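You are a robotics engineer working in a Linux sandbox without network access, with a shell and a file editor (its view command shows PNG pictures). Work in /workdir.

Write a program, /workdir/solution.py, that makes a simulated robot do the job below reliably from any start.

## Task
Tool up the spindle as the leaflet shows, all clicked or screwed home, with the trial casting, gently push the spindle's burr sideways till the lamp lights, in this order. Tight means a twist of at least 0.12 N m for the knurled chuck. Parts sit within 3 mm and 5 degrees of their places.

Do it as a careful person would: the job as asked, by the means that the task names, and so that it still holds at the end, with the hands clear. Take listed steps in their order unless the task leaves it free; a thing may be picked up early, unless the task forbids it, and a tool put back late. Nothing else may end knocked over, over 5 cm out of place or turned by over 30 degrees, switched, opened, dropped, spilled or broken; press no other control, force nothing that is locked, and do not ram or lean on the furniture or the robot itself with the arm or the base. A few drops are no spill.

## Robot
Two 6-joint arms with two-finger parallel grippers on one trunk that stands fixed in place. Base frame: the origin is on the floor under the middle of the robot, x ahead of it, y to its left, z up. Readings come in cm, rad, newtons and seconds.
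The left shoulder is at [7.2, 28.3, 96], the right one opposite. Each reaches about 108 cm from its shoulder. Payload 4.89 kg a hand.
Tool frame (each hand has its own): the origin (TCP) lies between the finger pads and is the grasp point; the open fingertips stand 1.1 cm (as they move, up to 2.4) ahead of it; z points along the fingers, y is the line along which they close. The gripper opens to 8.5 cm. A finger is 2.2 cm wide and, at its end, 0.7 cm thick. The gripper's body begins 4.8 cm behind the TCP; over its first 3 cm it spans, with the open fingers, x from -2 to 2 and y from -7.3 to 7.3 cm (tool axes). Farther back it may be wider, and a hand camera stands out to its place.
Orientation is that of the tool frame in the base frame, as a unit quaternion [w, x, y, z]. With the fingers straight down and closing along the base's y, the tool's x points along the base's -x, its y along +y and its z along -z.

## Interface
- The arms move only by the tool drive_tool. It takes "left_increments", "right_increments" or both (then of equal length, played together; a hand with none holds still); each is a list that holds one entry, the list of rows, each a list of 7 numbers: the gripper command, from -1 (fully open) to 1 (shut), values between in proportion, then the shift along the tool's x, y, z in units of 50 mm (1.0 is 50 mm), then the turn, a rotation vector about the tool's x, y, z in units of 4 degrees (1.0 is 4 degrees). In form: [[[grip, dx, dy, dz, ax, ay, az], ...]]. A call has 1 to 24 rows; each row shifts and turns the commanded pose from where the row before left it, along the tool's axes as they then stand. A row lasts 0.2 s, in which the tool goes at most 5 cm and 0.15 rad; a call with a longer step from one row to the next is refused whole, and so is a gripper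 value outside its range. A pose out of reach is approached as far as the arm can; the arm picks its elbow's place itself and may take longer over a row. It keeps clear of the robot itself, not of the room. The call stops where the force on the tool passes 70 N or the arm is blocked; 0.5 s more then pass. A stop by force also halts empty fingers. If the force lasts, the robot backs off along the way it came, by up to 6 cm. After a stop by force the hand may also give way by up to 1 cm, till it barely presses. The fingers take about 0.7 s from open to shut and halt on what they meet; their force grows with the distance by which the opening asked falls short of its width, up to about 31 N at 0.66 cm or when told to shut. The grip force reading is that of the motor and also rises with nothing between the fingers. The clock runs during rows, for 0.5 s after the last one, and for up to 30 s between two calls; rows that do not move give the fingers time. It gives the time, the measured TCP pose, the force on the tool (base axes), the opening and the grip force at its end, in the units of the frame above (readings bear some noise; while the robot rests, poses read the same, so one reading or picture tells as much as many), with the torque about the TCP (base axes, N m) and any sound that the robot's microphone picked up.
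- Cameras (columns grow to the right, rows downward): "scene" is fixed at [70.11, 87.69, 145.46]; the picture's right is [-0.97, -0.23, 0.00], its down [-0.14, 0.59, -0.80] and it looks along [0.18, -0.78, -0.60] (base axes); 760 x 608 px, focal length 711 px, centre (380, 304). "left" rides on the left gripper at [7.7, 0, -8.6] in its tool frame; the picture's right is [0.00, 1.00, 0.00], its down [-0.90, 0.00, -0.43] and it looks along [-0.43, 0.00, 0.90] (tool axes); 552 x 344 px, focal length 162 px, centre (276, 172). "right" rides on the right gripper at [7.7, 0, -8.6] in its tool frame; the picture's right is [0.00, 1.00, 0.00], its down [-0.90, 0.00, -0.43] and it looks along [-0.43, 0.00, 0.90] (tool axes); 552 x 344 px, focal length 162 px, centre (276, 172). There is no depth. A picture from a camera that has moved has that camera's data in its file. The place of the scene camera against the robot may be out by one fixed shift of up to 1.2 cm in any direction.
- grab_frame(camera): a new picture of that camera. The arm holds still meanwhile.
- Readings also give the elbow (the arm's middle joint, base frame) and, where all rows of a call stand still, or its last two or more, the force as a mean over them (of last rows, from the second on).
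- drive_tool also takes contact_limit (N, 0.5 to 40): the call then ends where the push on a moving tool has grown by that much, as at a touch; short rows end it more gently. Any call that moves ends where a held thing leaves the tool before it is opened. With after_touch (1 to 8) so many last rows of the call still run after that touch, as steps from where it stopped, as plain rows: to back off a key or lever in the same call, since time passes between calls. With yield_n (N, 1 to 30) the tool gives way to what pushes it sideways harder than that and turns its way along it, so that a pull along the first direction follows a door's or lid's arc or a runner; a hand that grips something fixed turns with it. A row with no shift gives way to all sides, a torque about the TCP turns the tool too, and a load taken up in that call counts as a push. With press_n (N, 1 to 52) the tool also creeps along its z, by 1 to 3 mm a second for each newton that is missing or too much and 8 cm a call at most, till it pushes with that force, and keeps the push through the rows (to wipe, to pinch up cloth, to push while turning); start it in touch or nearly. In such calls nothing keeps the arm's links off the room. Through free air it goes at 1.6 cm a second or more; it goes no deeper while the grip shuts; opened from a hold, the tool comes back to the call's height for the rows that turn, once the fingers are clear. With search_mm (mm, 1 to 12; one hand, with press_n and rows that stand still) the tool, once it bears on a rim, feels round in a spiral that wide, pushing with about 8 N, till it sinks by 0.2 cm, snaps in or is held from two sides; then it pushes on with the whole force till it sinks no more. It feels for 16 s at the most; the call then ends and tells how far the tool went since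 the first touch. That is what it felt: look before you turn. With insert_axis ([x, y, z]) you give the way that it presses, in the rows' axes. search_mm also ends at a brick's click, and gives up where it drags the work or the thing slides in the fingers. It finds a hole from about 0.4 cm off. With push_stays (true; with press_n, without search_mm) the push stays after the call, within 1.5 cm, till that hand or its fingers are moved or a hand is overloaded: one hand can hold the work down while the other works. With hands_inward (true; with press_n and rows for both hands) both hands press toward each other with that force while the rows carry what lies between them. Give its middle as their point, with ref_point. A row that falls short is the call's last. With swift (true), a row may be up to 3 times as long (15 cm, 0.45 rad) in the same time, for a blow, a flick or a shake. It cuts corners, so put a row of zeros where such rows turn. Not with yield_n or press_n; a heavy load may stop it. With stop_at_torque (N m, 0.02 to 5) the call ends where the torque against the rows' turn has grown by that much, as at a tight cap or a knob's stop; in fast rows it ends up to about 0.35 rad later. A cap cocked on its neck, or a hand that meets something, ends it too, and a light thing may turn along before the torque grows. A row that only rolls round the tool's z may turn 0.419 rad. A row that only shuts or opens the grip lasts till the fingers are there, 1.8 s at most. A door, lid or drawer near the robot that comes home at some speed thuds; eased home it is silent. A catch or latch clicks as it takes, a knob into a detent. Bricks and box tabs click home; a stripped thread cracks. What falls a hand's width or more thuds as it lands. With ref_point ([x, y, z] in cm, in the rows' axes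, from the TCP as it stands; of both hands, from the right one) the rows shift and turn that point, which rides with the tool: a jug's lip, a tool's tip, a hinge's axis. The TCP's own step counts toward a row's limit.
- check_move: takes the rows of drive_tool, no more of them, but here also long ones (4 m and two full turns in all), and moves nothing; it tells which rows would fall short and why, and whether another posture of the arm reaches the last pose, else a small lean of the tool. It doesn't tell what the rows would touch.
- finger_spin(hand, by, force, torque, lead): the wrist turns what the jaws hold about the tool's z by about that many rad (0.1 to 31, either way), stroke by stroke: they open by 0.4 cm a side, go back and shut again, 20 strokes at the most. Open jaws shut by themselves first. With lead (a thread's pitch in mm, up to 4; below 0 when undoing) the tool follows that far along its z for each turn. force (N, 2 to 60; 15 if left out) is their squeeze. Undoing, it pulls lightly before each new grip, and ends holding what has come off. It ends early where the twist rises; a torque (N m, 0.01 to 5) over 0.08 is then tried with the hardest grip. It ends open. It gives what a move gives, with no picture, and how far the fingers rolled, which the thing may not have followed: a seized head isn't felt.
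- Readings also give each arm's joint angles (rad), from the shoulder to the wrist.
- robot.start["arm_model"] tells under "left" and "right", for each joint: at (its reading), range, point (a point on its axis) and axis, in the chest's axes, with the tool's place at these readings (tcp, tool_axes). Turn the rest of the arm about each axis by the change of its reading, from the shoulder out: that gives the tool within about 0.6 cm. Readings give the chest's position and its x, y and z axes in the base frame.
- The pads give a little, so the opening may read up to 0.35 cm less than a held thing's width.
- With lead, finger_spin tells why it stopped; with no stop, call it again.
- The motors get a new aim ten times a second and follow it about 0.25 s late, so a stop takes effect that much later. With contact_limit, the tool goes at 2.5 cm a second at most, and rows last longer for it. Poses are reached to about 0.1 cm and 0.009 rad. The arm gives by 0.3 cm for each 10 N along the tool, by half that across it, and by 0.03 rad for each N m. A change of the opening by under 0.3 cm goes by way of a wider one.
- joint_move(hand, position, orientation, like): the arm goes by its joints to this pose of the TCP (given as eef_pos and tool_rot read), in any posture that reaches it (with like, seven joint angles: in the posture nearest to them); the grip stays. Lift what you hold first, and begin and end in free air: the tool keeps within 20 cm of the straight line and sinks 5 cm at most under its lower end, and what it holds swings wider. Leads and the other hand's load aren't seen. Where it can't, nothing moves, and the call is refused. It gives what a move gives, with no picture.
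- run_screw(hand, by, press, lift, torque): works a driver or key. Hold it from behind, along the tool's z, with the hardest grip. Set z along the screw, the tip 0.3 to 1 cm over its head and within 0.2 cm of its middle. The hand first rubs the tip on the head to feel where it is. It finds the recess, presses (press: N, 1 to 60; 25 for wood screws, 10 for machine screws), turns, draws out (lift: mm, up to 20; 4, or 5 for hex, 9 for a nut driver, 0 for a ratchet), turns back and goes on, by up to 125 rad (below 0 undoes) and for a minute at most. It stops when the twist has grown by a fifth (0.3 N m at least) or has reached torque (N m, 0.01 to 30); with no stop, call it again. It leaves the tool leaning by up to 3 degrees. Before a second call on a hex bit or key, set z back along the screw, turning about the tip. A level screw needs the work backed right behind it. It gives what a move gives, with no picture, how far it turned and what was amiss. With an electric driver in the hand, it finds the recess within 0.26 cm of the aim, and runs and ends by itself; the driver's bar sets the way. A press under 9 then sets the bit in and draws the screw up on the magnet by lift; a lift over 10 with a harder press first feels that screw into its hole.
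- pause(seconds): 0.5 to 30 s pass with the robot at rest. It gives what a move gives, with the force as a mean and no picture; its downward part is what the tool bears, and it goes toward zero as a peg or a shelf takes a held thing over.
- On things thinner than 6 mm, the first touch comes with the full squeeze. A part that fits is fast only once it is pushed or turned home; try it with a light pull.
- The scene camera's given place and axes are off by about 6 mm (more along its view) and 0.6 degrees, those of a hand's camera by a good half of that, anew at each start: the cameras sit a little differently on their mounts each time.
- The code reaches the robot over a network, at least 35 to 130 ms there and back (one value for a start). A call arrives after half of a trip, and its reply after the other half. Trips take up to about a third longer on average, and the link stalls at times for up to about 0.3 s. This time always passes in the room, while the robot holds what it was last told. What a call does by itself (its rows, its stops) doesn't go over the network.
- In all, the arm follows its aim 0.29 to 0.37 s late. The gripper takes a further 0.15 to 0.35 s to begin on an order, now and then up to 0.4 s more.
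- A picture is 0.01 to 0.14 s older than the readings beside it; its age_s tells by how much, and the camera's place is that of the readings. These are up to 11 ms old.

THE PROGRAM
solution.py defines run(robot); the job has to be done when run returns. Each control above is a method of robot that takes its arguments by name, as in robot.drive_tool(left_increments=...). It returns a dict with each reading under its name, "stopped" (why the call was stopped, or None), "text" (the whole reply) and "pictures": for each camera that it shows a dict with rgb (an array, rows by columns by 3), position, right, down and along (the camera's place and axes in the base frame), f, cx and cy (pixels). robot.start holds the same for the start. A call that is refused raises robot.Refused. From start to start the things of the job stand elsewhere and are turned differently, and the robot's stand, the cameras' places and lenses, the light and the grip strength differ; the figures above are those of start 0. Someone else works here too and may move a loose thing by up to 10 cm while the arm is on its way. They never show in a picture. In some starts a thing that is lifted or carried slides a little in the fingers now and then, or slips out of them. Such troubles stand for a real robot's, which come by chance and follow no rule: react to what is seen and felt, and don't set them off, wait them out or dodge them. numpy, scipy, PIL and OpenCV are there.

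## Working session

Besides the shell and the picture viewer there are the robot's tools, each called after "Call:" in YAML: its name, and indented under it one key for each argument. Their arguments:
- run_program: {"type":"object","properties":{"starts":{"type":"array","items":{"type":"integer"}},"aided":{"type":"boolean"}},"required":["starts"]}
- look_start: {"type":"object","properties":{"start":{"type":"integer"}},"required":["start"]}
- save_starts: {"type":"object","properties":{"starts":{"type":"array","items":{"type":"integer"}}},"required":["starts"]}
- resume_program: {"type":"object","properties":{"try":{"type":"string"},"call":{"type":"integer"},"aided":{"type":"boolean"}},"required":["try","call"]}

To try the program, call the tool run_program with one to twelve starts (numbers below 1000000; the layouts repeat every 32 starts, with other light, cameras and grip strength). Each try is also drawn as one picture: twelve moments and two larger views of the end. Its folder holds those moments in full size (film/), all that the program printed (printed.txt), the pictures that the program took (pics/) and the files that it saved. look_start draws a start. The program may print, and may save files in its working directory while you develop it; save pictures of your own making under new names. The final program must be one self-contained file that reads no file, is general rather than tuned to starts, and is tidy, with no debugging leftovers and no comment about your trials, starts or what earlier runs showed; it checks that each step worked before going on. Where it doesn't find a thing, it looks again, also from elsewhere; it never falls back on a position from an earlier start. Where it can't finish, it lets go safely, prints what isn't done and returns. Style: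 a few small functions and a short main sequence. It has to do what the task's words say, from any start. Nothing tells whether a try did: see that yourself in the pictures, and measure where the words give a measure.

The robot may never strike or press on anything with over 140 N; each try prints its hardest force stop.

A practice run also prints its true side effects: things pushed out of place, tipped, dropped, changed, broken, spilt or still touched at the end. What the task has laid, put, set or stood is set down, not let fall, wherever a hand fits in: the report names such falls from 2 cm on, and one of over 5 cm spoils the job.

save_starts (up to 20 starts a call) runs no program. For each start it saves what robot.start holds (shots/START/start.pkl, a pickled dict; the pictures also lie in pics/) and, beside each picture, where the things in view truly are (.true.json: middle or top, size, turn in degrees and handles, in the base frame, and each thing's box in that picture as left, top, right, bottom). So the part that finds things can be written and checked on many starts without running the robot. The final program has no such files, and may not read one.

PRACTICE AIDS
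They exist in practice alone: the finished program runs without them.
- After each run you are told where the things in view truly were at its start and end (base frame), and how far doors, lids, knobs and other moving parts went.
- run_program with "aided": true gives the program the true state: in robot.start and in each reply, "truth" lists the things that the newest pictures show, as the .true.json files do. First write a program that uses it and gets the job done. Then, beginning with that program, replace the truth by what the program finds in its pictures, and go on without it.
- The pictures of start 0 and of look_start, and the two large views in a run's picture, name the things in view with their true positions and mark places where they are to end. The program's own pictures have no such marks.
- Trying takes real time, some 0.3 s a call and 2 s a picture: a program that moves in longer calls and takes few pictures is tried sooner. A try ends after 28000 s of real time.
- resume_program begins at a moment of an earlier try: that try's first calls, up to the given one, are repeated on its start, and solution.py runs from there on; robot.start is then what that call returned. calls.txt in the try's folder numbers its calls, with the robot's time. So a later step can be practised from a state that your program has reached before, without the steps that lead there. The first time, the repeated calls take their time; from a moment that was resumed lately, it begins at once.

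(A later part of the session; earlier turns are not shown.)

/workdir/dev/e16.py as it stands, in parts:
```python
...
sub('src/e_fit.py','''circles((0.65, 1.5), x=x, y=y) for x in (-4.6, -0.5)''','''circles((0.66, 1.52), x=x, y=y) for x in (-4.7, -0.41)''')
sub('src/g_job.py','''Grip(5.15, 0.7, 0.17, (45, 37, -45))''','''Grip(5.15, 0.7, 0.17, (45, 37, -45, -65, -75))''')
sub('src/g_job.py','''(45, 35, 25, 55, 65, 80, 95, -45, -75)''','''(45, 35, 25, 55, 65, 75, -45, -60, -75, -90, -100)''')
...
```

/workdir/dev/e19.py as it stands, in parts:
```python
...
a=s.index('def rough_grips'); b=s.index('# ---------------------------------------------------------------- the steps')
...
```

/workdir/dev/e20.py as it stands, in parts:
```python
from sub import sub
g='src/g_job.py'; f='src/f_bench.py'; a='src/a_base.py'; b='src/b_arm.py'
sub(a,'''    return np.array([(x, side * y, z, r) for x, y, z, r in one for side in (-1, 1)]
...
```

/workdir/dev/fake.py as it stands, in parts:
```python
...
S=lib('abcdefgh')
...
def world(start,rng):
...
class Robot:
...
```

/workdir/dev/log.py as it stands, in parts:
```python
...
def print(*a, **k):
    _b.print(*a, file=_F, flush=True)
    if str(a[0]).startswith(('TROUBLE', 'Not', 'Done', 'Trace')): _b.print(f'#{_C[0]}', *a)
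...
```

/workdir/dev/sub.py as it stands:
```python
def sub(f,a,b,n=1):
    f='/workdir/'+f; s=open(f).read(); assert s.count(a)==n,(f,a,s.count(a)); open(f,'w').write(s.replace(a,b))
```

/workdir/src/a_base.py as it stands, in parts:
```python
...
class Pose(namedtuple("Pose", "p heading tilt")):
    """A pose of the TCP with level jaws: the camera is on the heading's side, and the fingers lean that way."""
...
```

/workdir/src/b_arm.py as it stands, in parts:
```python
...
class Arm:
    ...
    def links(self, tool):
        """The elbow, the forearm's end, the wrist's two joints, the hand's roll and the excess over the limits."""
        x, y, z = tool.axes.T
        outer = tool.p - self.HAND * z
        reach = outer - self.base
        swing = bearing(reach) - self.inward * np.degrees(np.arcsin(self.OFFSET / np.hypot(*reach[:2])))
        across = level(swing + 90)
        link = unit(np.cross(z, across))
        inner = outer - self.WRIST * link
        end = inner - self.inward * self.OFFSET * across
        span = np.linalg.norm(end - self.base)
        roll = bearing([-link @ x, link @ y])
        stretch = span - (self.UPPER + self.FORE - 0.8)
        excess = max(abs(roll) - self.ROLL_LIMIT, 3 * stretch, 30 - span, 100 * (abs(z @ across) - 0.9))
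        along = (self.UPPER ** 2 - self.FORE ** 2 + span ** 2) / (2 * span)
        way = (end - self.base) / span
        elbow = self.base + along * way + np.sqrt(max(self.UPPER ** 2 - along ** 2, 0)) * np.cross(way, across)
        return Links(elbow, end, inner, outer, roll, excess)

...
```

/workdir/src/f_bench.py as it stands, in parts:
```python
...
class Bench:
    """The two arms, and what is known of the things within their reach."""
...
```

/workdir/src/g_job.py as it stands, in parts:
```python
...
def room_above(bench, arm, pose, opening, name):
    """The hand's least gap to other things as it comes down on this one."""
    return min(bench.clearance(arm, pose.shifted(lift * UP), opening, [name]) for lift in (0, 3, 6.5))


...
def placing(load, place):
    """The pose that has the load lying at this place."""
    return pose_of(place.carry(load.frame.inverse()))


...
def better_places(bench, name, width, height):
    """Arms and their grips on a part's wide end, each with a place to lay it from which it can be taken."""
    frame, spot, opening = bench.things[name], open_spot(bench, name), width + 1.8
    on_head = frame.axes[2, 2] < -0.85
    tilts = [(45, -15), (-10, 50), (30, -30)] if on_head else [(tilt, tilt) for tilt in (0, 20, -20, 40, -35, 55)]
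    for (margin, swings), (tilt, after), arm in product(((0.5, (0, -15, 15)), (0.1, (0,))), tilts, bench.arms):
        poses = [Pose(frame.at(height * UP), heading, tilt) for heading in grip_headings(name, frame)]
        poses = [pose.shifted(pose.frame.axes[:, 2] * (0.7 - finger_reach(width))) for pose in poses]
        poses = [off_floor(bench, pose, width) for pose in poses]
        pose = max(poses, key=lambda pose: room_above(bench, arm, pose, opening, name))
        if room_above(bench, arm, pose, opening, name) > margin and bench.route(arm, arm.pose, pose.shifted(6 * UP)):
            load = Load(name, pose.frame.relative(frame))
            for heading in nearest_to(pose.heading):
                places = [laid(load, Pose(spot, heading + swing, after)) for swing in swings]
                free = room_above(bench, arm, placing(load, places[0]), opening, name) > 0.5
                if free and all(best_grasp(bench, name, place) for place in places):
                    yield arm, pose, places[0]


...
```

```bash
cd /workdir; sed -n '165,185p' runs/056_start1/calls.txt | cut -c1-220; grep -n "locate boot\|TROUBLE\|Done\|grasp" runs/056_start13/log.txt | cut -c1-200; grep -n "locate boot\|TROUBLE\|Done\|grasp" runs/056_start22/log.txt | cut -c1-200;  grep -n "locate boot\|locate burr" runs/056_start5/log.txt | cut -c1-200
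```

```text
165 372.7 s drive_tool
166 375.5 s drive_tool
167 376.9 s drive_tool
168 377.8 s drive_tool
169 378.8 s drive_tool
170 379.8 s drive_tool
171 381.7 s drive_tool
172 382.6 s drive_tool
173 383.6 s drive_tool
174 384.8 s drive_tool
175 386.0 s drive_tool
176 387.0 s drive_tool
177 388.1 s drive_tool
178 389.2 s drive_tool
179 390.2 s drive_tool
180 391.1 s drive_tool
181 392.1 s drive_tool
182 393.2 s drive_tool
183 394.1 s drive_tool
184 395.3 s drive_tool
185 396.4 s drive_tool
4:locate boot 0.82 [ 67.43 -32.01  74.  ] [0. 0. 1.] true [67.4, -32.1, 75.6] 0
9:#58 grasp boot right 10 45 2
20:Done pick after rounds 1 lean 45
23:locate boot 0.69 [ 91.51 -18.24  76.94] [-0.24  0.81 -0.53] true [91.1, -17.1, 76.2] 122
27:Done drop at [15. 16.  2.] 122
28:#98 grasp boot right 310 -75 2
29:#98 grasp boot right 320 -75 2
30:#98 grasp boot right 330 -75 2
31:#98 grasp boot right 315 -75 2
32:#98 grasp boot right 345 -75 2
45:Done set_down
47:locate boot 0.75 [ 79.89 -20.59  76.94] [-0.72  0.45 -0.53] true [78.8, -20.0, 76.2] 122
51:#140 grasp boot right 328 -75 2
62:Done pick after rounds 2 lean -75
65:locate boot 0.4 [78.1  -7.65 78.6 ] [ 0. -0. -1.] true [78.0, -7.9, 77.2] 170
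69:Done drop at [6. 3. 3.] 170
70:TROUBLE the boot was not found
73:locate boot 0.57 [78.44 -8.87 75.4 ] [0. 0. 1.] true [78.0, -7.9, 77.2] 170
77:#205 grasp boot right 20 45 2
78:#205 grasp boot right 20 45 2
79:#205 grasp boot right 20 45 2
89:Done set_down
91:locate boot 0.66 [ 75.17 -20.44  77.2 ] [ 0. -0. -1.] true [75.2, -20.6, 75.6] 180
95:#243 grasp boot right 60 -65 2
96:#243 grasp boot right 45 -65 2
97:#243 grasp boot right 75 -65 2
110:Done set_down
112:locate boot 0.52 [ 75.09 -20.35  76.94] [-0.42 -0.73 -0.53] true [74.4, -21.6, 76.2] 122
116:#285 grasp boot right 60 -65 2
127:Done pick after rounds 4 lean -64
131:locate boot 0.61 [ 80.8  -25.43  77.2 ] [ 0. -0. -1.] true [80.8, -25.6, 75.6] 180
135:Done drop at [24.  6.  2.] 180
136:#324 grasp boot right 340 -65 2
137:#324 grasp boot right 325 -65 2
138:#324 grasp boot left 355 -65 2
151:Done set_down
153:locate boot 0.75 [ 75.27 -27.42  76.94] [-0.8   0.27 -0.53] true [74.0, -27.1, 76.2] 122
157:#367 grasp boot right 341 -75 2
168:Done pick after rounds 2 lean -75
184:Done mount
4:locate boot 0.9 [88.2   2.89 74.  ] [0. 0. 1.] true [88.3, 2.8, 75.6] 0
9:#58 grasp boot left -40 37 2
17:TROUBLE the boot is not in the fingers as it should be
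21:locate boot 0.83 [88.77  2.02 74.  ] [0. 0. 1.] true [88.8, 1.9, 75.6] 0
25:#100 grasp boot left -60 45 2
36:Done pick after rounds 2 lean 45
40:locate boot 0.69 [79.98  3.64 78.34] [-0.8  -0.27 -0.53] true [78.7, 3.1, 77.6] 122
44:Done drop at [-5.  4.  4.] 122
45:#140 grasp boot left 20 -75 2
46:#140 grasp boot left 5 -75 2
47:#140 grasp boot left 35 -75 2
61:Done set_down
63:locate boot 0.63 [84.11 14.53 76.94] [-0.82 -0.23 -0.53] true [82.9, 14.1, 76.2] 122
67:#182 grasp boot left 15 -75 2
78:Done pick after rounds 2 lean -75
82:locate boot 0.61 [84.65 -1.48 76.94] [-0.85  0.   -0.53] true [83.4, -1.6, 76.2] 121
86:Done drop at [-0.  8.  2.] 121
91:Done nudge [False, False] [-80]
94:locate boot 0.59 [85.04 -9.8  76.94] [-0.57  0.63 -0.53] true [84.3, -8.9, 76.1] 121
102:Done nudge [True, False] [-80, -110]
104:locate boot 0.68 [ 85.79 -10.22  76.94] [-0.69  0.49 -0.53] true [84.8, -9.6, 76.2] 122
108:#291 grasp boot right 320 -75 2
109:#291 grasp boot right 305 -75 2
110:#291 grasp boot right 335 -75 2
123:Done set_down
125:locate boot 0.73 [ 77.   -18.09  76.94] [-0.65  0.55 -0.53] true [76.1, -17.3, 76.1] 121
129:#333 grasp boot right 320 -75 2
140:Done pick after rounds 4 lean -75
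143:locate boot 0.5 [ 84.44 -18.19  77.2 ] [-0. -0. -1.] true [84.5, -18.3, 75.6] 180
147:Done drop at [16.  9.  2.] 180
148:#371 grasp boot right 350 -65 2
149:#371 grasp boot right 335 -75 2
150:#371 grasp boot left 5 -65 2
163:Done set_down
165:locate boot 0.66 [ 72.64 -19.98  76.94] [-0.84  0.14 -0.53] true [71.4, -19.9, 76.2] 122
169:#414 grasp boot right 350 -75 2
180:Done pick after rounds 2 lean -75
197:Done mount
4:locate boot 0.91 [ 77.44 -16.7   74.  ] [0. 0. 1.] true [77.5, -16.7, 75.6] 0
8:locate burr 0.9 [77.92  2.45 74.  ] [0. 0. 1.] true [78.0, 2.4, 76.4] 0
25:locate boot 0.8 [72.53  3.31 77.2 ] [ 0. -0. -1.] true [72.6, 3.3, 75.6] 180
28:locate burr 0.86 [78.    2.41 74.  ] [0. 0. 1.] true [78.0, 2.4, 76.4] 0
47:locate boot 0.7 [78.72 -7.4  76.94] [-0.68 -0.5  -0.53] true [77.8, -8.2, 76.2] 122
50:locate burr 0.87 [77.92  2.45 74.  ] [0. 0. 1.] true [78.0, 2.4, 76.4] 0
67:locate boot 0.71 [86.84 -3.26 76.94] [-0.14  0.84 -0.53] true [86.7, -2.0, 76.2] 122
70:locate burr 0.9 [77.93  2.45 74.  ] [0. 0. 1.] true [78.0, 2.4, 76.4] 0
90:locate boot 0.8 [ 79.05 -12.86  76.94] [-0.11  0.84 -0.53] true [79.0, -11.6, 76.2] 122
93:locate burr 0.91 [77.96  2.44 74.  ] [0. 0. 1.] true [78.0, 2.4, 76.4] 0
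110:locate boot 0.73 [84.94  1.7  77.2 ] [-0. -0. -1.] true [85.0, 1.7, 75.6] 180
113:locate burr 0.62 [78.15  3.05 74.27] [-0.25 -0.96  0.12] true [77.6, 0.8, 74.6] 83
133:locate boot 0.76 [79.27 -8.9  76.94] [-0.5  -0.68 -0.53] true [78.6, -10.0, 76.2] 122
136:locate burr 0.6 [78.1   3.1  74.27] [-0.23 -0.97  0.12] true [77.6, 0.8, 74.6] 83
```

```bash
cd /workdir; sed -n '50,69p;179,194p' runs/056_start1/log.txt | cut -c1-330; sed -n '9,18p;95,103p' runs/056_start22/log.txt | cut -c1-250
```

```text
#152 grasp boot right 65 -75 2
  #156 t355.3 r drive14 conta=4 p[81.07 -1.44 78.69] h-59 t0 F[-0.5  0.  -0.5] w7.07  
  #158 t358.5 r drive2  p[81.02 -1.27 82.52] h-59 t0 F[-0.3 -0.3 -0.6] w5.14 foot [ 5.75 -9.18  7.74] 
  #159 t361.9 r drive13  p[ 74.77 -11.73  82.57] h-130 t-0 F[-0.5 -0.1  0. ] w5.14 foot [ -0.12 -19.62   7.79] 
  #160 t363.1 r drive2 conta=8 p[ 75.02 -11.58  83.18] h-130 t-0 F[-0.1 -0.1 -0.8] w5.14 foot [  0.13 -19.47   8.4 ] 
  #161 look: held boot true-spindle [  0.1 -19.5   7.5] tilt 180 in tool [-0.11 -0.01  1.68]
  #161 fit boot share 0.12 err [-0.55 -0.56 -0.3 ] tilt est 138.9 true 180
  #161 fit boot share 0.87 err [ 0.06  0.11 -0.12] tilt est 178.7 true 180
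  #162 t366.1 r drive9 conta=3 p[ 75.   -11.39  79.13] h-130 t42 F[ 0.3  0.4 -0.6] w5.14 foot [ -0.07 -19.54   4.85] 
  #163 t367.2 r drive1  p[ 74.99 -11.43  79.08] h-130 t42 F[ 0.7 -0.5 -0.3] w5.14 foot [ -0.08 -19.58   4.8 ] 
  #164 t369.9 r drive10 press=2 p[ 74.96 -11.43  78.32] h-130 t42 F[-0.3 -0.9 -0.9] w5.14 foot [ -0.11 -19.58   4.04] 
  #165 t372.7 r drive10 press=2 p[ 74.92 -11.43  77.59] h-130 t42 F[ 0.1  0.1 -0.6] w5.14 foot [ -0.15 -19.58   3.31] 
  #166 t375.5 r drive10 press=2 p[ 74.91 -11.44  77.53] h-130 t42 F[ 0.5 -0.6  0.2] w5.14 foot [ -0.16 -19.59   3.25] 
Done set_down
  #175 t386.0 r drive23  p[ 74.69 -11.42  81.25] h-130 t42 F[-0.7 -0.8 -0.8] w0.01  right hand out of reach, approached as far as the arm can: row 1 (row 1: joint 3 at its end (1 is at the shoulder); short by 1.5 cm and 0.0 rad)
TROUBLE the right arm did not arrive (None)
  #182 t393.2 r drive9  p[ 74.52 -11.53  83.26] h-130 t42 F[ 0.2 -0.9  0.5] w0.01  right hand out of reach, approached as far as the arm can: row 1 (row 1: joint 3 at its end (1 is at the shoulder); short by 0.7 cm and 0.0 rad)
TROUBLE the right arm did not arrive (None)
locate casting 0.66 [74.1  26.56 74.  ] [0. 0. 1.] true [74.0, 26.6, 76.3] 0
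locate boot 0.63 [ 73.52 -13.26  77.2 ] [-0. -0. -1.] true [73.4, -13.5, 75.6] 180
#421 grasp boot right 345 -75 2
  #425 t941.6 r drive2 conta=8 p[ 75.56 -12.65  83.19] h-15 t47 F[ 0.2 -0.1 -0.2] w0.0  
  #427 fit boot share 0.55 err [ 0.04  0.17 -0.11] tilt est 122.0 true 122
  #428 t945.6 r drive6 conta=4 p[ 75.73 -12.55  80.28] h-15 t47 F[0.1 0.1 0.8] w6.95  
  #429 fit boot share 0.51 err [ 0.02  0.18 -0.11] tilt est 122.0 true 122
  #430 t947.7 r drive5 conta=4 p[ 75.66 -12.65  77.89] h-16 t47 F[-0.3 -0.2 -0.2] w6.95  
  #431 fit boot share 0.54 err [ 0.04  0.14 -0.11] tilt est 122.0 true 122
  #434 t952.3 r drive2  p[ 75.78 -12.69  81.26] h-16 t47 F[ 0.1 -0.3  0. ] w5.23 foot [  2.78 -21.39   6.98] 
  #435 look: held boot true-spindle [  1.5 -20.9   6.2] tilt 122 in tool [-0.26  0.    1.27]
  #435 fit boot share 0.45 err [ 0.04  0.1  -0.07] tilt est 121.9 true 122
  #435 fit boot share 0.72 err [ 0.15  0.08 -0.41] tilt est 122.1 true 122
Done pick after rounds 2 lean -75
  #436 t958.6 r drive24  p[74.89 -5.46 97.6 ] h-74 t6 F[-0.3 -0.2 -0.1] w0.0 foot [  0.28 -14.83  21.68] heard: thud, thud, thud, thud / stopped in row 24 (right hand): the held thing left the tool; the commanded pose is now the measured one
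TROUBLE the right arm did not arrive (stopped in row 24 (right hand): the held
  #437 t959.6 r drive1  p[74.89 -5.46 97.56] h-74 t6 F[-0.1 -0.4 -0.6] w0.0 foot [  0.28 -14.83  21.64] heard: thud, thud
locate casting 0.86 [74.08 26.6  74.  ] [0. 0. 1.] true [74.0, 26.6, 76.3] 0
#58 grasp boot left -40 37 2
  #62 t150.3 l drive3 conta=8 p[87.85  3.1  82.52] h-40 t37 F[-0.3  0.4  0.6] w0.01  
  #64 fit boot share 0.91 err [-0.02  0.08  0.  ] tilt est 0.0 true 0
  #65 t154.0 l drive6 conta=4 p[88.04  3.23 79.45] h-40 t37 F[ 0.2 -0.4 -0.3] w6.9  
  #66 fit boot share 0.91 err [-0.02  0.08  0.  ] tilt est 0.0 true 0
  #67 t155.9 l drive5 conta=4 p[88.04  3.24 77.16] h-40 t37 F[ 0.2  0.2 -0.9] w6.9  
  #68 fit boot share 0.93 err [-0.03  0.09  0.  ] tilt est 0.0 true 0
  #71 t161.0 l drive2  p[88.04  3.17 80.51] h-40 t37 F[ 0.2  0.2 -0.3] w0.0 foot [13.29  4.85  4.03] stopped in row 2 (left hand): the held thing left the tool; the commanded pose is now the measured one
TROUBLE the boot is not in the fingers as it should be
  #75 t164.6 l drive1  p[88.04  3.17 80.51] h-40 t37 F[-0.8  0.1  0.1] w0.0 foot [13.29  4.85  4.03] 
locate ring 0.75 [ 88.94 -14.08  74.  ] [0. 0. 1.] true [89.0, -14.2, 74.5] 0
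locate chuck 0.8 [ 81.1  -18.59  74.  ] [0. 0. 1.] true [81.1, -18.7, 75.6] 0
locate burr 0.91 [ 77.15 -27.    74.  ] [0. 0. 1.] true [77.2, -27.1, 76.4] 0
  #260 t587.3 r drive2 conta=8 p[86.47 -5.2  83.31] h-20 t-0 F[ 0.1 -0.5 -0.7] w0.0  
  #263 t591.2 r drive7 conta=4 p[86.46 -5.21 76.58] h-20 t-0 F[-0.8  0.1 -0.2] w0.0  
  #264 t593.4 r drive19 conta=12 p[85.67 -7.94 76.88] h-19 t0 F[-0.9  0.4  0.1] w0.0  stopped in row 8 (right hand): the force on the tool changed by as much as was asked; the commanded pose now lies on the row's line, as far along as the tool got
#264 nudged boot
Done nudge [True, False] [-80, -110]
locate casting 0.61 [72.96 24.54 74.  ] [0. 0. 1.] true [73.1, 24.4, 76.3] 0
```

```bash
cd /workdir/dev; cat > t33.py <<'EOF'
from fake import *
for start in (0,1,5,13):
    W=world(start,np.random.default_rng(0)); b=S.Bench(Robot(start,W)); a=b.arms[0]
    print(a.base, b.arms[0].robot.start['chest position'])
    for z in (77.5,79,81.25,83.26,85,88,92):
        L=a.links(S.Pose(np.array([74.7,-11.42,z]),-130,42).frame); print(z, round(np.linalg.norm(L.end-a.base),2), round(L.roll), round(L.excess,2))
    if start==1: print({k:v for k,v in a.robot.start['arm_model']['right'].items() if k in('range','at','point','axis')})
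EOF
python3 t33.py; grep -h "at its end" ../runs/0[3-5]*/log.txt | cut -c1-260 | head -20; grep -l "at its end" ../runs/0[3-5]*/log.txt
```

```text
[  6.   -42.    96.01] [0.0, -0.0, 96.01]
77.5 81.34 -23 1.31
79 81.45 -23 1.66
81.25 81.68 -23 2.35
83.26 81.94 -23 3.11
85 82.2 -23 3.89
88 82.73 -23 5.49
92 83.6 -23 8.1
[  5.99 -42.    96.  ] [-0.01, 0.0, 96.0]
77.5 81.35 -23 1.34
79 81.46 -23 1.69
81.25 81.69 -23 2.38
83.26 81.95 -23 3.14
85 82.21 -23 3.92
88 82.74 -23 5.52
92 83.61 -23 8.13
{'at': [-0.18134, 0.27838, 0.0, 1.46869, 1.74742, 1.57202, -0.18151], 'range': [[-2.96706, 2.96706], [-1.65806, 1.95477], [0.0, 0.0], [0.03491, 2.86234], [-1.15192, 4.76475], [-2.96706, 2.96706], [-3.05433, 3.05433]], 'point': [[6.0, -42.0, 0.0], [8.49, -28.43, 0.0], [8.49, -28.43, 0.0], [17.61, -43.42, 40.86], [55.57, -50.38, 33.99], [57.86, -37.89, 33.99], [67.7, -39.7, 23.99]], 'axis': [[0.0, 0.0, 1.0], [0.1804, 0.9836, 0.0], [0.0, 0.0, 0.0], [0.1804, 0.9836, 0.0], [-0.1804, -0.9836, 0.0], [-0.9836, 0.1804, -0.0004], [0.0001, -0.0013, -1.0]]}
[  6.   -42.    96.01] [-0.0, -0.0, 96.01]
77.5 81.34 -23 1.31
79 81.45 -23 1.66
81.25 81.68 -23 2.35
83.26 81.94 -23 3.11
85 82.2 -23 3.89
88 82.73 -23 5.49
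92 83.6 -23 8.1
[  5.98 -42.    95.99] [-0.02, 0.0, 95.99]
77.5 81.36 -23 1.37
79 81.47 -23 1.72
81.25 81.7 -23 2.41
83.26 81.96 -23 3.17
85 82.22 -23 3.95
88 82.75 -23 5.55
92 83.62 -23 8.17
  #348 t858.9 l drive7  p[81.23  3.7  93.2 ] h100 t20 F[-0.3 -0.1  0.9] w1.82  left hand out of reach, approached as far as the arm can: row 3 (row 3: joint 3 at its end (1 is at the shoulder); short by 1.9 cm and 0.0 rad)
  #168 t809.9 r drive12  p[80.61  6.93 96.64] h-20 t1 F[-0.1 -0.7  0.6] w0.01  right hand out of reach, approached as far as the arm can: row 9 (row 9: joint 3 at its end (1 is at the shoulder); short by 1.0 cm and 0.0 rad)
  #201 t890.6 r drive9  p[80.68  7.15 95.69] h-20 t-0 F[0.4 0.2 0.6] w0.01  right hand out of reach, approached as far as the arm can: row 7 (row 7: joint 3 at its end (1 is at the shoulder); short by 1.8 cm and 0.0 rad)
  #236 t970.0 r drive9  p[80.37  7.22 96.47] h-20 t1 F[-0.1  0.8  0.7] w0.01  right hand out of reach, approached as far as the arm can: row 7 (row 7: joint 3 at its end (1 is at the shoulder); short by 1.0 cm and 0.0 rad)
  #269 t1059.6 r drive9  p[80.38  7.22 96.28] h-20 t0 F[-0.5 -0.2 -0.9] w0.01  right hand out of reach, approached as far as the arm can: row 7 (row 7: joint 3 at its end (1 is at the shoulder); short by 1.0 cm and 0.0 rad)
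  #302 t1146.1 r drive9  p[80.5   7.23 96.18] h-20 t0 F[-1.   0.1  0.7] w0.01  right hand out of reach, approached as far as the arm can: row 7 (row 7: joint 3 at its end (1 is at the shoulder); short by 1.0 cm and 0.0 rad)
  #333 t1224.3 r drive9  p[80.33  7.19 96.99] h-20 t1 F[ 0.2  0.2 -0.1] w0.01  right hand out of reach, approached as far as the arm can: row 8 (row 8: joint 3 at its end (1 is at the shoulder); short by 1.9 cm and 0.0 rad)
  #365 t1291.4 r drive9  p[80.44  7.22 95.77] h-20 t0 F[-0.1 -0.3 -0.1] w0.01  right hand out of reach, approached as far as the arm can: row 7 (row 7: joint 3 at its end (1 is at the shoulder); short by 1.7 cm and 0.0 rad)
  #396 t1376.6 r drive9  p[80.23  7.21 96.41] h-20 t0 F[1.1 0.2 1.3] w0.01  right hand out of reach, approached as far as the arm can: row 7 (row 7: joint 3 at its end (1 is at the shoulder); short by 1.0 cm and 0.0 rad)
  #428 t1455.4 r drive9  p[80.37  7.24 96.26] h-20 t0 F[-0.3 -0.4  0.6] w0.01  right hand out of reach, approached as far as the arm can: row 7 (row 7: joint 3 at its end (1 is at the shoulder); short by 1.0 cm and 0.0 rad)
  #199 t455.1 l drive24  p[88.86 25.01 95.29] h-107 t57 F[0.4 0.2 0.3] w5.09 foot [13.07  4.82 21.28] left hand out of reach, approached as far as the arm can: row 9 (row 9: joint 3 at its end (1 is at the shoulder); short by 1.1 cm and 0.0 rad)
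  #200 t459.6 l drive19  p[ 88.45  18.4  100.91] h-102 t-37 F[-0.2 -0.6  0.5] w5.09 foot [13.29  0.61 24.57] left hand out of reach, approached as far as the arm can: row 19 (row 19: joint 3 at its end (1 is at the shoulder); short by 1.6 cm and 0.0 rad)
  #175 t386.0 r drive23  p[ 74.69 -11.42  81.25] h-130 t42 F[-0.7 -0.8 -0.8] w0.01  right hand out of reach, approached as far as the arm can: row 1 (row 1: joint 3 at its end (1 is at the shoulder); short by 1.5 cm and 0.0 rad)
  #182 t393.2 r drive9  p[ 74.52 -11.53  83.26] h-130 t42 F[ 0.2 -0.9  0.5] w0.01  right hand out of reach, approached as far as the arm can: row 1 (row 1: joint 3 at its end (1 is at the shoulder); short by 0.7 cm and 0.0 rad)
../runs/035_start49/log.txt
../runs/038_start49/log.txt
../runs/053_start9/log.txt
../runs/056_start1/log.txt
```

```bash
cd /workdir; cat > /tmp/p4.py <<'EOF'
import sys; sys.path.insert(0,'/workdir/dev')
from sub import sub
sub('src/b_arm.py','3 * stretch,','10 * stretch,')
sub('src/g_job.py','''                free = room_above(bench, arm, placing(load, places[0]), opening, name) > 0.5
''','''                free = all(room_above(bench, arm, placing(load, place), opening, name) > 0.5 for place in places)
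''')
EOF
python3 /tmp/p4.py; awk 'length>120{print FILENAME": "FNR}' src/*.py; cd dev; timeout 550 python3 fake.py | cut -c1-170; cd ..; cat src/*.py > solution.py; python3 -m pyflakes solution.py 2>&1 | head; wc -l solution.py
```

```text
0 934 5.1 ['boot r20/45/2', 'ring r30/45/2', 'chuck l-30/45/2', 'burr l10/10/2', 'casting l263/0/2'] ok
1 1012 5.1 ['boot r30/45/2', 'ring r-20/45/2', 'chuck r20/45/2', 'burr r20/10/2', 'casting l269/0/2'] ok
2 1056 3.5 ['boot r-10/45/2', 'ring r10/45/2', 'chuck r-10/35/2', 'burr r76/60/0.35', 'casting l-86/0/2'] ok
3 919 3.6 ['boot r10/45/2', 'ring r10/45/2', 'chuck r20/45/2', 'burr r90/10/2', 'casting l-64/0/2'] ok
4 900 4.7 ['boot r20/45/2', 'ring r60/45/2', 'chuck r10/45/2', 'burr r-60/10/2', 'casting l-26/0/2'] ok
5 1014 5.4 ['boot r30/45/2', 'ring r0/37/2', 'chuck r0/45/2', 'burr l-40/10/2', 'casting l40/0/2'] ok
6 940 3.5 ['boot r10/45/2', 'ring r40/45/2', 'chuck r30/35/2', 'burr r40/10/2', 'casting l-63/0/2'] ok
7 901 3.3 ['boot r20/45/2', 'ring r40/45/2', 'chuck r30/45/2', 'burr l-40/10/2', 'casting l-178/0/2'] ok
8 982 4.2 ['boot r10/45/2', 'ring r80/45/2', 'chuck r30/45/2', 'burr r30/10/2', 'casting l77/0/2'] ok
9 973 4.2 ['boot l-110/45/2', 'ring r30/45/2', 'chuck r40/45/2', 'burr r20/20/2', 'casting l-71/0/2'] ok
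10 1003 6.4 ['boot l-40/45/2', 'ring l-60/45/2', 'chuck r20/45/2', 'burr l-50/10/2', 'casting l77/0/2'] ok
11 1020 6.2 ['boot r20/45/2', 'ring l-80/45/2', 'chuck r10/45/2', 'burr r30/10/2', 'casting l27/0/2'] ok
12 967 4.4 ['boot r40/45/2', 'ring r20/45/2', 'chuck r10/45/2', 'burr r30/10/2', 'casting l-36/0/2'] ok
13 1040 6.0 ['boot r10/45/2', 'ring l-30/45/2', 'chuck r30/45/2', 'burr r30/10/2', 'casting l55/0/2'] ok
14 1037 6.9 ['boot r0/37/2', 'ring r10/45/2', 'chuck r20/45/2', 'burr r30/10/2', 'casting l76/0/2'] ok
15 937 5.3 ['boot r20/45/2', 'ring r10/45/2', 'chuck r60/45/2', 'burr r30/45/2', 'casting l74/0/2'] ok
16 917 4.7 ['boot r20/45/2', 'ring r30/45/2', 'chuck r20/45/2', 'burr l-30/10/2', 'casting l182/0/2'] ok
17 955 4.7 ['boot r20/45/2', 'ring r30/45/2', 'chuck r20/35/2', 'burr r10/10/2', 'casting l-28/0/2'] ok
18 962 4.9 ['boot r60/45/2', 'ring r20/45/2', 'chuck r10/45/2', 'burr r30/10/2', 'casting l184/0/2'] ok
19 1067 5.9 ['boot r-10/45/2', 'ring r80/45/2', 'chuck r-10/45/2', 'burr r20/20/2', 'casting l64/0/2'] ok
20 964 5.7 ['boot r-10/45/2', 'ring r20/45/2', 'chuck r10/45/2', 'burr l-50/10/2', 'casting l-23/0/2'] ok
21 1047 7.3 ['boot r30/45/2', 'ring l-100/45/2', 'chuck r40/45/2', 'burr l-130/10/2', 'casting l27/0/2'] ok
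22 974 4.4 ['boot l-40/37/2', 'ring r30/37/2', 'chuck r30/45/2', 'burr r20/10/2', 'casting l38/0/2'] ok
23 870 3.4 ['boot r70/45/2', 'ring r40/45/2', 'chuck r50/35/2', 'burr l-50/10/2', 'casting l-39/0/2'] ok
24 996 4.1 ['boot r60/45/2', 'ring r30/45/2', 'chuck r40/45/2', 'burr r20/10/2', 'casting l-44/20/2'] ok
25 971 3.7 ['boot r-10/45/2', 'ring r20/45/2', 'chuck r30/45/2', 'burr r20/10/2', 'casting l-27/0/2'] ok
26 990 4.7 ['boot r30/45/2', 'ring r30/37/2', 'chuck r20/45/2', 'burr l-70/45/2', 'casting l64/0/2'] ok
27 978 4.9 ['boot r40/45/2', 'ring r40/45/2', 'chuck r20/45/2', 'burr r30/45/2', 'casting l53/0/2'] ok
28 1000 3.9 ['boot r0/45/2', 'ring l-100/45/2', 'chuck r30/45/2', 'burr l-20/10/2', 'casting l-23/0/2'] ok
29 1007 4.0 ['boot r50/45/2', 'ring r-30/37/2', 'chuck l-60/45/2', 'burr r30/10/2', 'casting l63/0/2'] ok
30 941 4.4 ['boot r60/45/2', 'ring r30/37/2', 'chuck r70/45/2', 'burr r20/10/2', 'casting l31/0/2'] ok
31 1038 5.0 ['boot r20/45/2', 'ring l-50/45/2', 'chuck r-20/35/2', 'burr r30/10/2', 'casting l72/0/2'] ok
python3.13: No module named pyflakes
1253 solution.py
```

Call:
run_program:
  starts: [144,145,146,147,148,149,150,151,152,153,154,155]

```text
start 144: the program ran to its end; ended at 505 s after 215 calls; force stops 0; side effects: none; picture: runs/057_start144/film.png
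truly, at the start (base frame, cm): rubber boot middle [69.1, -28.9, 75.6], turned -58.0 degrees; clamp ring middle [88.4, -11.7, 74.5], turned 30.0 degrees; knurled chuck middle [99.7, -35.3, 75.6], turned -66.0 degrees; round burr middle [92.1, 1.4, 76.4], turned 139.0 degrees; trial casting middle [73.4, 26.0, 76.3], turned 92.0 degrees; test spindle middle [75.0, -2.0, 79.4], turned -90.0 degrees; test spindle nose middle [75.0, -2.0, 88.5], turned to 0.0 degrees (shut -4.0, open 4.0); test spindle gimbal middle [75.0, -2.0, 84.6], turned to 0.0 degrees (shut -4.0, open 4.0)
truly, at the end (base frame, cm): rubber boot middle [75.0, -2.0, 85.5], turned -27.0 degrees; clamp ring middle [75.0, -2.0, 84.5], turned 50.0 degrees; knurled chuck middle [75.0, -2.0, 93.5], turned -26.0 degrees; round burr middle [75.0, -2.0, 95.7], turned 119.0 degrees; trial casting middle [73.4, 25.8, 76.3], turned 92.0 degrees; test spindle middle [75.0, -2.0, 79.4], turned -90.0 degrees
truly, parts that move: test spindle nose turns from -4 (shut) to 4 (open) degrees: 0 at the start, -0.2 to 0.1 on the way, -0 at the end; test spindle gimbal turns from -4 (shut) to 4 (open) degrees: 0 at the start, -0.5 to 1.1 on the way, -0 at the end

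start 145: the program ran to its end; ended at 527 s after 214 calls; force stops 0; side effects: none; picture: runs/057_start145/film.png
truly, at the start (base frame, cm): rubber boot middle [64.9, -23.6, 75.6], turned 155.0 degrees; clamp ring middle [68.8, -10.0, 74.5], turned -87.0 degrees; knurled chuck middle [94.3, -25.6, 75.6], turned -116.0 degrees; round burr middle [84.8, -33.2, 76.4], turned -135.0 degrees; trial casting middle [70.3, 37.4, 76.3], turned -118.0 degrees; test spindle middle [75.0, 8.0, 79.4], turned -90.0 degrees; test spindle nose middle [75.0, 8.0, 88.5], turned to 0.0 degrees (shut -4.0, open 4.0); test spindle gimbal middle [75.0, 8.0, 84.6], turned to 0.0 degrees (shut -4.0, open 4.0); barrel burr middle [86.5, -25.0, 76.8], turned -90.0 degrees; tapered burr middle [86.5, -17.0, 76.9], turned -90.0 degrees
truly, at the end (base frame, cm): rubber boot middle [75.0, 8.0, 85.5], turned -175.0 degrees; clamp ring middle [75.0, 8.0, 84.5], turned -68.0 degrees; knurled chuck middle [75.0, 8.0, 93.5], turned -82.0 degrees; round burr middle [75.0, 8.0, 95.7], turned -95.0 degrees; trial casting middle [70.1, 37.4, 76.3], turned -118.0 degrees; test spindle middle [75.0, 8.0, 79.4], turned -90.0 degrees
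truly, parts that move: test spindle nose turns from -4 (shut) to 4 (open) degrees: 0 at the start, -0.3 to 0.2 on the way, 0 at the end; test spindle gimbal turns from -4 (shut) to 4 (open) degrees: 0 at the start, -0.3 to 1 on the way, -0.1 at the end

start 146: the program ran to its end; ended at 543 s after 217 calls; force stops 0; side effects: none; picture: runs/057_start146/film.png
truly, at the start (base frame, cm): rubber boot middle [79.8, -13.1, 75.6], turned -38.0 degrees; clamp ring middle [73.7, -23.3, 74.5], turned -64.0 degrees; knurled chuck middle [85.2, -38.5, 75.6], turned 45.0 degrees; round burr middle [91.5, -0.4, 76.4], turned 109.0 degrees; trial casting middle [80.2, 35.0, 76.3], turned 94.0 degrees; test spindle middle [75.0, 3.0, 79.4], turned -90.0 degrees; test spindle nose middle [75.0, 3.0, 88.5], turned to 0.0 degrees (shut -4.0, open 4.0); test spindle gimbal middle [75.0, 3.0, 84.6], turned to 0.0 degrees (shut -4.0, open 4.0); barrel burr middle [86.5, -30.0, 76.8], turned -90.0 degrees; tapered burr middle [86.5, -22.0, 76.9], turned -90.0 degrees
truly, at the end (base frame, cm): rubber boot middle [75.0, 3.0, 85.5], turned -38.0 degrees; clamp ring middle [75.0, 3.0, 84.5], turned -32.0 degrees; knurled chuck middle [75.0, 3.0, 93.5], turned 94.0 degrees; round burr middle [75.0, 3.0, 95.7], turned 129.0 degrees; trial casting middle [80.1, 35.1, 76.3], turned 94.0 degrees; test spindle middle [75.0, 3.0, 79.4], turned -90.0 degrees
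truly, parts that move: test spindle nose turns from -4 (shut) to 4 (open) degrees: 0 at the start, -0.3 to 0.3 on the way, -0 at the end; test spindle gimbal turns from -4 (shut) to 4 (open) degrees: 0 at the start, -0.5 to 1.1 on the way, -0.1 at the end

start 147: the program ran to its end; ended at 633 s after 326 calls; force stops 0; side effects: none; picture: runs/057_start147/film.png
truly, at the start (base frame, cm): rubber boot middle [78.4, -16.2, 75.6], turned 47.0 degrees; clamp ring middle [93.6, 1.9, 74.5], turned -20.0 degrees; knurled chuck middle [96.5, -6.3, 75.6], turned -96.0 degrees; round burr middle [76.7, -25.2, 76.4], turned 85.0 degrees; trial casting middle [76.0, 39.1, 76.3], turned 154.0 degrees; test spindle middle [75.0, 13.0, 79.4], turned -90.0 degrees; test spindle nose middle [75.0, 13.0, 88.5], turned to 0.0 degrees (shut -4.0, open 4.0); test spindle gimbal middle [75.0, 13.0, 84.6], turned to 0.0 degrees (shut -4.0, open 4.0)
truly, at the end (base frame, cm): rubber boot middle [78.0, 7.2, 77.6], turned -47.0 degrees; clamp ring middle [93.6, 1.9, 74.5], turned -20.0 degrees; knurled chuck middle [96.5, -6.3, 75.6], turned -96.0 degrees; round burr middle [76.7, -25.2, 76.4], turned 85.0 degrees; trial casting middle [76.0, 39.1, 76.3], turned 154.0 degrees; test spindle middle [75.0, 13.0, 79.4], turned -90.0 degrees
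truly, parts that move: test spindle nose turns from -4 (shut) to 4 (open) degrees: 0 at the start, 0 to 0 on the way, 0 at the end; test spindle gimbal turns from -4 (shut) to 4 (open) degrees: 0 at the start, 0 to 0 on the way, 0 at the end
Not done, because no hand can take the boot as it lies: click the boot home, click the ring home, screw the chuck tight, click the burr home, push the burr till the lamp lights, put the casting back.

start 148: the program ran to its end; ended at 535 s after 218 calls; force stops 0; side effects: none; picture: runs/057_start148/film.png
truly, at the start (base frame, cm): rubber boot middle [96.0, -6.9, 75.6], turned 32.0 degrees; clamp ring middle [82.8, -22.1, 74.5], turned -60.0 degrees; knurled chuck middle [91.4, -36.1, 75.6], turned -5.0 degrees; round burr middle [75.1, -11.4, 76.4], turned -80.0 degrees; trial casting middle [90.8, 31.3, 76.3], turned 67.0 degrees; test spindle middle [85.0, 8.0, 79.4], turned -90.0 degrees; test spindle nose middle [85.0, 8.0, 88.5], turned to 0.0 degrees (shut -4.0, open 4.0); barrel burr middle [96.5, -25.0, 76.8], turned -90.0 degrees
truly, at the end (base frame, cm): rubber boot middle [85.0, 8.0, 85.5], turned 32.0 degrees; clamp ring middle [85.0, 8.0, 84.5], turned -30.0 degrees; knurled chuck middle [85.0, 8.0, 93.5], turned 40.0 degrees; round burr middle [85.0, 8.0, 95.7], turned -80.0 degrees; trial casting middle [90.7, 31.2, 76.3], turned 67.0 degrees; test spindle middle [85.0, 8.0, 79.4], turned -90.0 degrees
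truly, parts that move: test spindle nose turns from -4 (shut) to 4 (open) degrees: 0 at the start, -0.3 to 0.2 on the way, -0 at the end; test spindle gimbal turns from -4 (shut) to 4 (open) degrees: 0 at the start, -0.4 to 0.3 on the way, 0 at the end

start 149: the program ran to its end; ended at 679 s after 267 calls; force stops 0; side effects: none; picture: runs/057_start149/film.png
truly, at the start (base frame, cm): rubber boot middle [78.1, -14.4, 75.6], turned 108.0 degrees; clamp ring middle [91.2, 7.2, 74.5], turned -25.0 degrees; knurled chuck middle [72.9, -0.8, 75.6], turned -141.0 degrees; round burr middle [83.6, 3.3, 76.4], turned 8.0 degrees; trial casting middle [74.3, 45.0, 76.3], turned -63.0 degrees; test spindle middle [75.0, 18.0, 79.4], turned -90.0 degrees; test spindle nose middle [75.0, 18.0, 88.5], turned to 0.0 degrees (shut -4.0, open 4.0); test spindle gimbal middle [75.0, 18.0, 84.6], turned to 0.0 degrees (shut -4.0, open 4.0)
truly, at the end (base frame, cm): rubber boot middle [75.0, 18.0, 85.5], turned 136.0 degrees; clamp ring middle [75.0, 18.0, 84.5], turned -22.0 degrees; knurled chuck middle [75.0, 18.0, 93.5], turned -110.0 degrees; round burr middle [75.0, 18.0, 95.7], turned 8.0 degrees; trial casting middle [74.3, 45.1, 76.3], turned -64.0 degrees; test spindle middle [75.0, 18.0, 79.4], turned -90.0 degrees
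truly, parts that move: test spindle nose turns from -4 (shut) to 4 (open) degrees: 0 at the start, -0.1 to 0.3 on the way, 0 at the end; test spindle gimbal turns from -4 (shut) to 4 (open) degrees: 0 at the start, -0.3 to 1 on the way, -0.1 at the end

start 150: the program ran to its end; ended at 553 s after 213 calls; force stops 0; side effects: none; picture: runs/057_start150/film.png
truly, at the start (base frame, cm): rubber boot middle [88.3, 2.8, 75.6], turned -146.0 degrees; clamp ring middle [89.0, -14.2, 74.5], turned -104.0 degrees; knurled chuck middle [81.1, -18.7, 75.6], turned 54.0 degrees; round burr middle [77.2, -27.1, 76.4], turned 88.0 degrees; trial casting middle [73.1, 24.4, 76.3], turned 128.0 degrees; test spindle middle [75.0, -2.0, 79.4], turned -90.0 degrees; test spindle nose middle [75.0, -2.0, 88.5], turned to 0.0 degrees (shut -4.0, open 4.0); test spindle gimbal middle [75.0, -2.0, 84.6], turned to 0.0 degrees (shut -4.0, open 4.0)
truly, at the end (base frame, cm): rubber boot middle [75.0, -2.0, 85.5], turned -156.0 degrees; clamp ring middle [75.0, -2.0, 84.5], turned -84.0 degrees; knurled chuck middle [75.0, -2.0, 93.5], turned 74.0 degrees; round burr middle [75.0, -2.0, 95.7], turned 108.0 degrees; trial casting middle [72.9, 24.3, 76.3], turned 129.0 degrees; test spindle middle [75.0, -2.0, 79.4], turned -90.0 degrees
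truly, parts that move: test spindle nose turns from -4 (shut) to 4 (open) degrees: 0 at the start, -0.3 to 0.3 on the way, 0 at the end; test spindle gimbal turns from -4 (shut) to 4 (open) degrees: 0 at the start, -0.3 to 1.1 on the way, -0.1 at the end

start 151: the program ran to its end; ended at 900 s after 394 calls; force stops 0; side effects: none; picture: runs/057_start151/film.png
truly, at the start (base frame, cm): rubber boot middle [73.7, -12.1, 75.6], turned -35.0 degrees; clamp ring middle [88.7, 7.1, 74.5], turned 80.0 degrees; knurled chuck middle [89.5, -7.9, 75.6], turned 28.0 degrees; round burr middle [65.4, -9.0, 76.4], turned 140.0 degrees; trial casting middle [76.0, 37.7, 76.3], turned -129.0 degrees; test spindle middle [75.0, 13.0, 79.4], turned -90.0 degrees; test spindle nose middle [75.0, 13.0, 88.5], turned to 0.0 degrees (shut -4.0, open 4.0); test spindle gimbal middle [75.0, 13.0, 84.6], turned to 0.0 degrees (shut -4.0, open 4.0)
truly, at the end (base frame, cm): rubber boot middle [75.0, 13.0, 85.5], turned -43.0 degrees; clamp ring middle [75.0, 13.0, 84.5], turned 97.0 degrees; knurled chuck middle [75.0, 13.0, 93.5], turned 37.0 degrees; round burr middle [75.0, 13.0, 95.7], turned 140.0 degrees; trial casting middle [76.1, 37.8, 76.3], turned -129.0 degrees; test spindle middle [75.0, 13.0, 79.4], turned -90.0 degrees
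truly, parts that move: test spindle nose turns from -4 (shut) to 4 (open) degrees: 0 at the start, -0.2 to 0.2 on the way, 0 at the end; test spindle gimbal turns from -4 (shut) to 4 (open) degrees: 0 at the start, -0.3 to 1 on the way, -0 at the end

start 152: the program ran to its end; ended at 523 s after 219 calls; force stops 0; side effects: none; picture: runs/057_start152/film.png
truly, at the start (base frame, cm): rubber boot middle [98.0, -18.7, 75.6], turned 20.0 degrees; clamp ring middle [73.2, -12.1, 74.5], turned -121.0 degrees; knurled chuck middle [91.1, -8.7, 75.6], turned 67.0 degrees; round burr middle [76.9, -25.9, 76.4], turned 29.0 degrees; trial casting middle [95.0, 4.4, 76.3], turned 46.0 degrees; test spindle middle [75.0, 8.0, 79.4], turned -90.0 degrees; test spindle nose middle [75.0, 8.0, 88.5], turned to 0.0 degrees (shut -4.0, open 4.0); test spindle gimbal middle [75.0, 8.0, 84.6], turned to 0.0 degrees (shut -4.0, open 4.0); barrel burr middle [86.5, -25.0, 76.8], turned -90.0 degrees
truly, at the end (base frame, cm): rubber boot middle [75.0, 8.0, 85.5], turned 17.0 degrees; clamp ring middle [75.0, 8.0, 84.5], turned -101.0 degrees; knurled chuck middle [75.0, 8.0, 93.5], turned 77.0 degrees; round burr middle [75.0, 8.0, 95.7], turned 59.0 degrees; trial casting middle [95.1, 4.4, 76.3], turned 46.0 degrees; test spindle middle [75.0, 8.0, 79.4], turned -90.0 degrees
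truly, parts that move: test spindle nose turns from -4 (shut) to 4 (open) degrees: 0 at the start, -0.4 to 0.3 on the way, 0 at the end; test spindle gimbal turns from -4 (shut) to 4 (open) degrees: 0 at the start, -0.4 to 1.1 on the way, -0.1 at the end

start 153: the program ran to its end; ended at 538 s after 218 calls; force stops 0; side effects: none; picture: runs/057_start153/film.png
truly, at the start (base frame, cm): rubber boot middle [98.3, -16.2, 75.6], turned -170.0 degrees; clamp ring middle [77.2, -28.9, 74.5], turned -37.0 degrees; knurled chuck middle [90.8, -6.7, 75.6], turned -118.0 degrees; round burr middle [66.6, -19.8, 76.4], turned 108.0 degrees; trial casting middle [83.0, 22.7, 76.3], turned 63.0 degrees; test spindle middle [75.0, -2.0, 79.4], turned -90.0 degrees; test spindle nose middle [75.0, -2.0, 88.5], turned to 0.0 degrees (shut -4.0, open 4.0); test spindle gimbal middle [75.0, -2.0, 84.6], turned to 0.0 degrees (shut -4.0, open 4.0)
truly, at the end (base frame, cm): rubber boot middle [75.0, -2.0, 85.5], turned -171.0 degrees; clamp ring middle [75.0, -2.0, 84.5], turned -7.0 degrees; knurled chuck middle [75.0, -2.0, 93.5], turned -83.0 degrees; round burr middle [75.0, -2.0, 95.7], turned 128.0 degrees; trial casting middle [83.1, 22.6, 76.3], turned 64.0 degrees; test spindle middle [75.0, -2.0, 79.4], turned -90.0 degrees
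truly, parts that move: test spindle nose turns from -4 (shut) to 4 (open) degrees: 0 at the start, -0.3 to 0.4 on the way, -0 at the end; test spindle gimbal turns from -4 (shut) to 4 (open) degrees: 0 at the start, -0.3 to 1.1 on the way, -0 at the end

start 154: the program ran to its end; ended at 547 s after 216 calls; force stops 0; side effects: none; picture: runs/057_start154/film.png
truly, at the start (base frame, cm): rubber boot middle [81.0, -11.9, 75.6], turned -142.0 degrees; clamp ring middle [93.0, -1.5, 74.5], turned 91.0 degrees; knurled chuck middle [86.5, -30.2, 75.6], turned 48.0 degrees; round burr middle [93.8, 5.5, 76.4], turned -169.0 degrees; trial casting middle [86.8, 33.1, 76.3], turned -26.0 degrees; test spindle middle [80.0, 8.0, 79.4], turned -90.0 degrees; test spindle nose middle [80.0, 8.0, 88.5], turned to 0.0 degrees (shut -4.0, open 4.0); test spindle gimbal middle [80.0, 8.0, 84.6], turned to 0.0 degrees (shut -4.0, open 4.0)
truly, at the end (base frame, cm): rubber boot middle [80.0, 8.0, 85.5], turned -121.0 degrees; clamp ring middle [80.0, 8.0, 84.5], turned 111.0 degrees; knurled chuck middle [80.0, 8.0, 93.5], turned 80.0 degrees; round burr middle [80.0, 8.0, 95.7], turned -169.0 degrees; trial casting middle [86.9, 33.0, 76.3], turned -27.0 degrees; test spindle middle [80.0, 8.0, 79.4], turned -90.0 degrees
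truly, parts that move: test spindle nose turns from -4 (shut) to 4 (open) degrees: 0 at the start, -0.2 to 0.4 on the way, -0 at the end; test spindle gimbal turns from -4 (shut) to 4 (open) degrees: 0 at the start, -0.4 to 1.2 on the way, -0 at the end

start 155: the program ran to its end; ended at 602 s after 250 calls; force stops 0; side effects: none; picture: runs/057_start155/film.png
truly, at the start (base frame, cm): rubber boot middle [66.9, -6.6, 75.6], turned -158.0 degrees; clamp ring middle [93.3, 0.7, 74.5], turned 53.0 degrees; knurled chuck middle [79.3, -21.2, 75.6], turned 103.0 degrees; round burr middle [100.8, -2.5, 76.4], turned -72.0 degrees; trial casting middle [83.1, 36.3, 76.3], turned -37.0 degrees; test spindle middle [75.0, 13.0, 79.4], turned -90.0 degrees; test spindle nose middle [75.0, 13.0, 88.5], turned to 0.0 degrees (shut -4.0, open 4.0); test spindle gimbal middle [75.0, 13.0, 84.6], turned to 0.0 degrees (shut -4.0, open 4.0); barrel burr middle [86.5, -20.0, 76.8], turned -90.0 degrees
truly, at the end (base frame, cm): rubber boot middle [75.0, 13.0, 85.5], turned -163.0 degrees; clamp ring middle [75.0, 13.0, 84.5], turned 72.0 degrees; knurled chuck middle [75.0, 13.0, 93.5], turned 137.0 degrees; round burr middle [75.0, 13.0, 95.7], turned -41.0 degrees; trial casting middle [83.0, 36.2, 76.3], turned -38.0 degrees; test spindle middle [75.0, 13.0, 79.4], turned -90.0 degrees
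truly, parts that move: test spindle nose turns from -4 (shut) to 4 (open) degrees: 0 at the start, -0.4 to 0.2 on the way, -0 at the end; test spindle gimbal turns from -4 (shut) to 4 (open) degrees: 0 at the start, -0.4 to 1 on the way, -0 at the end
```

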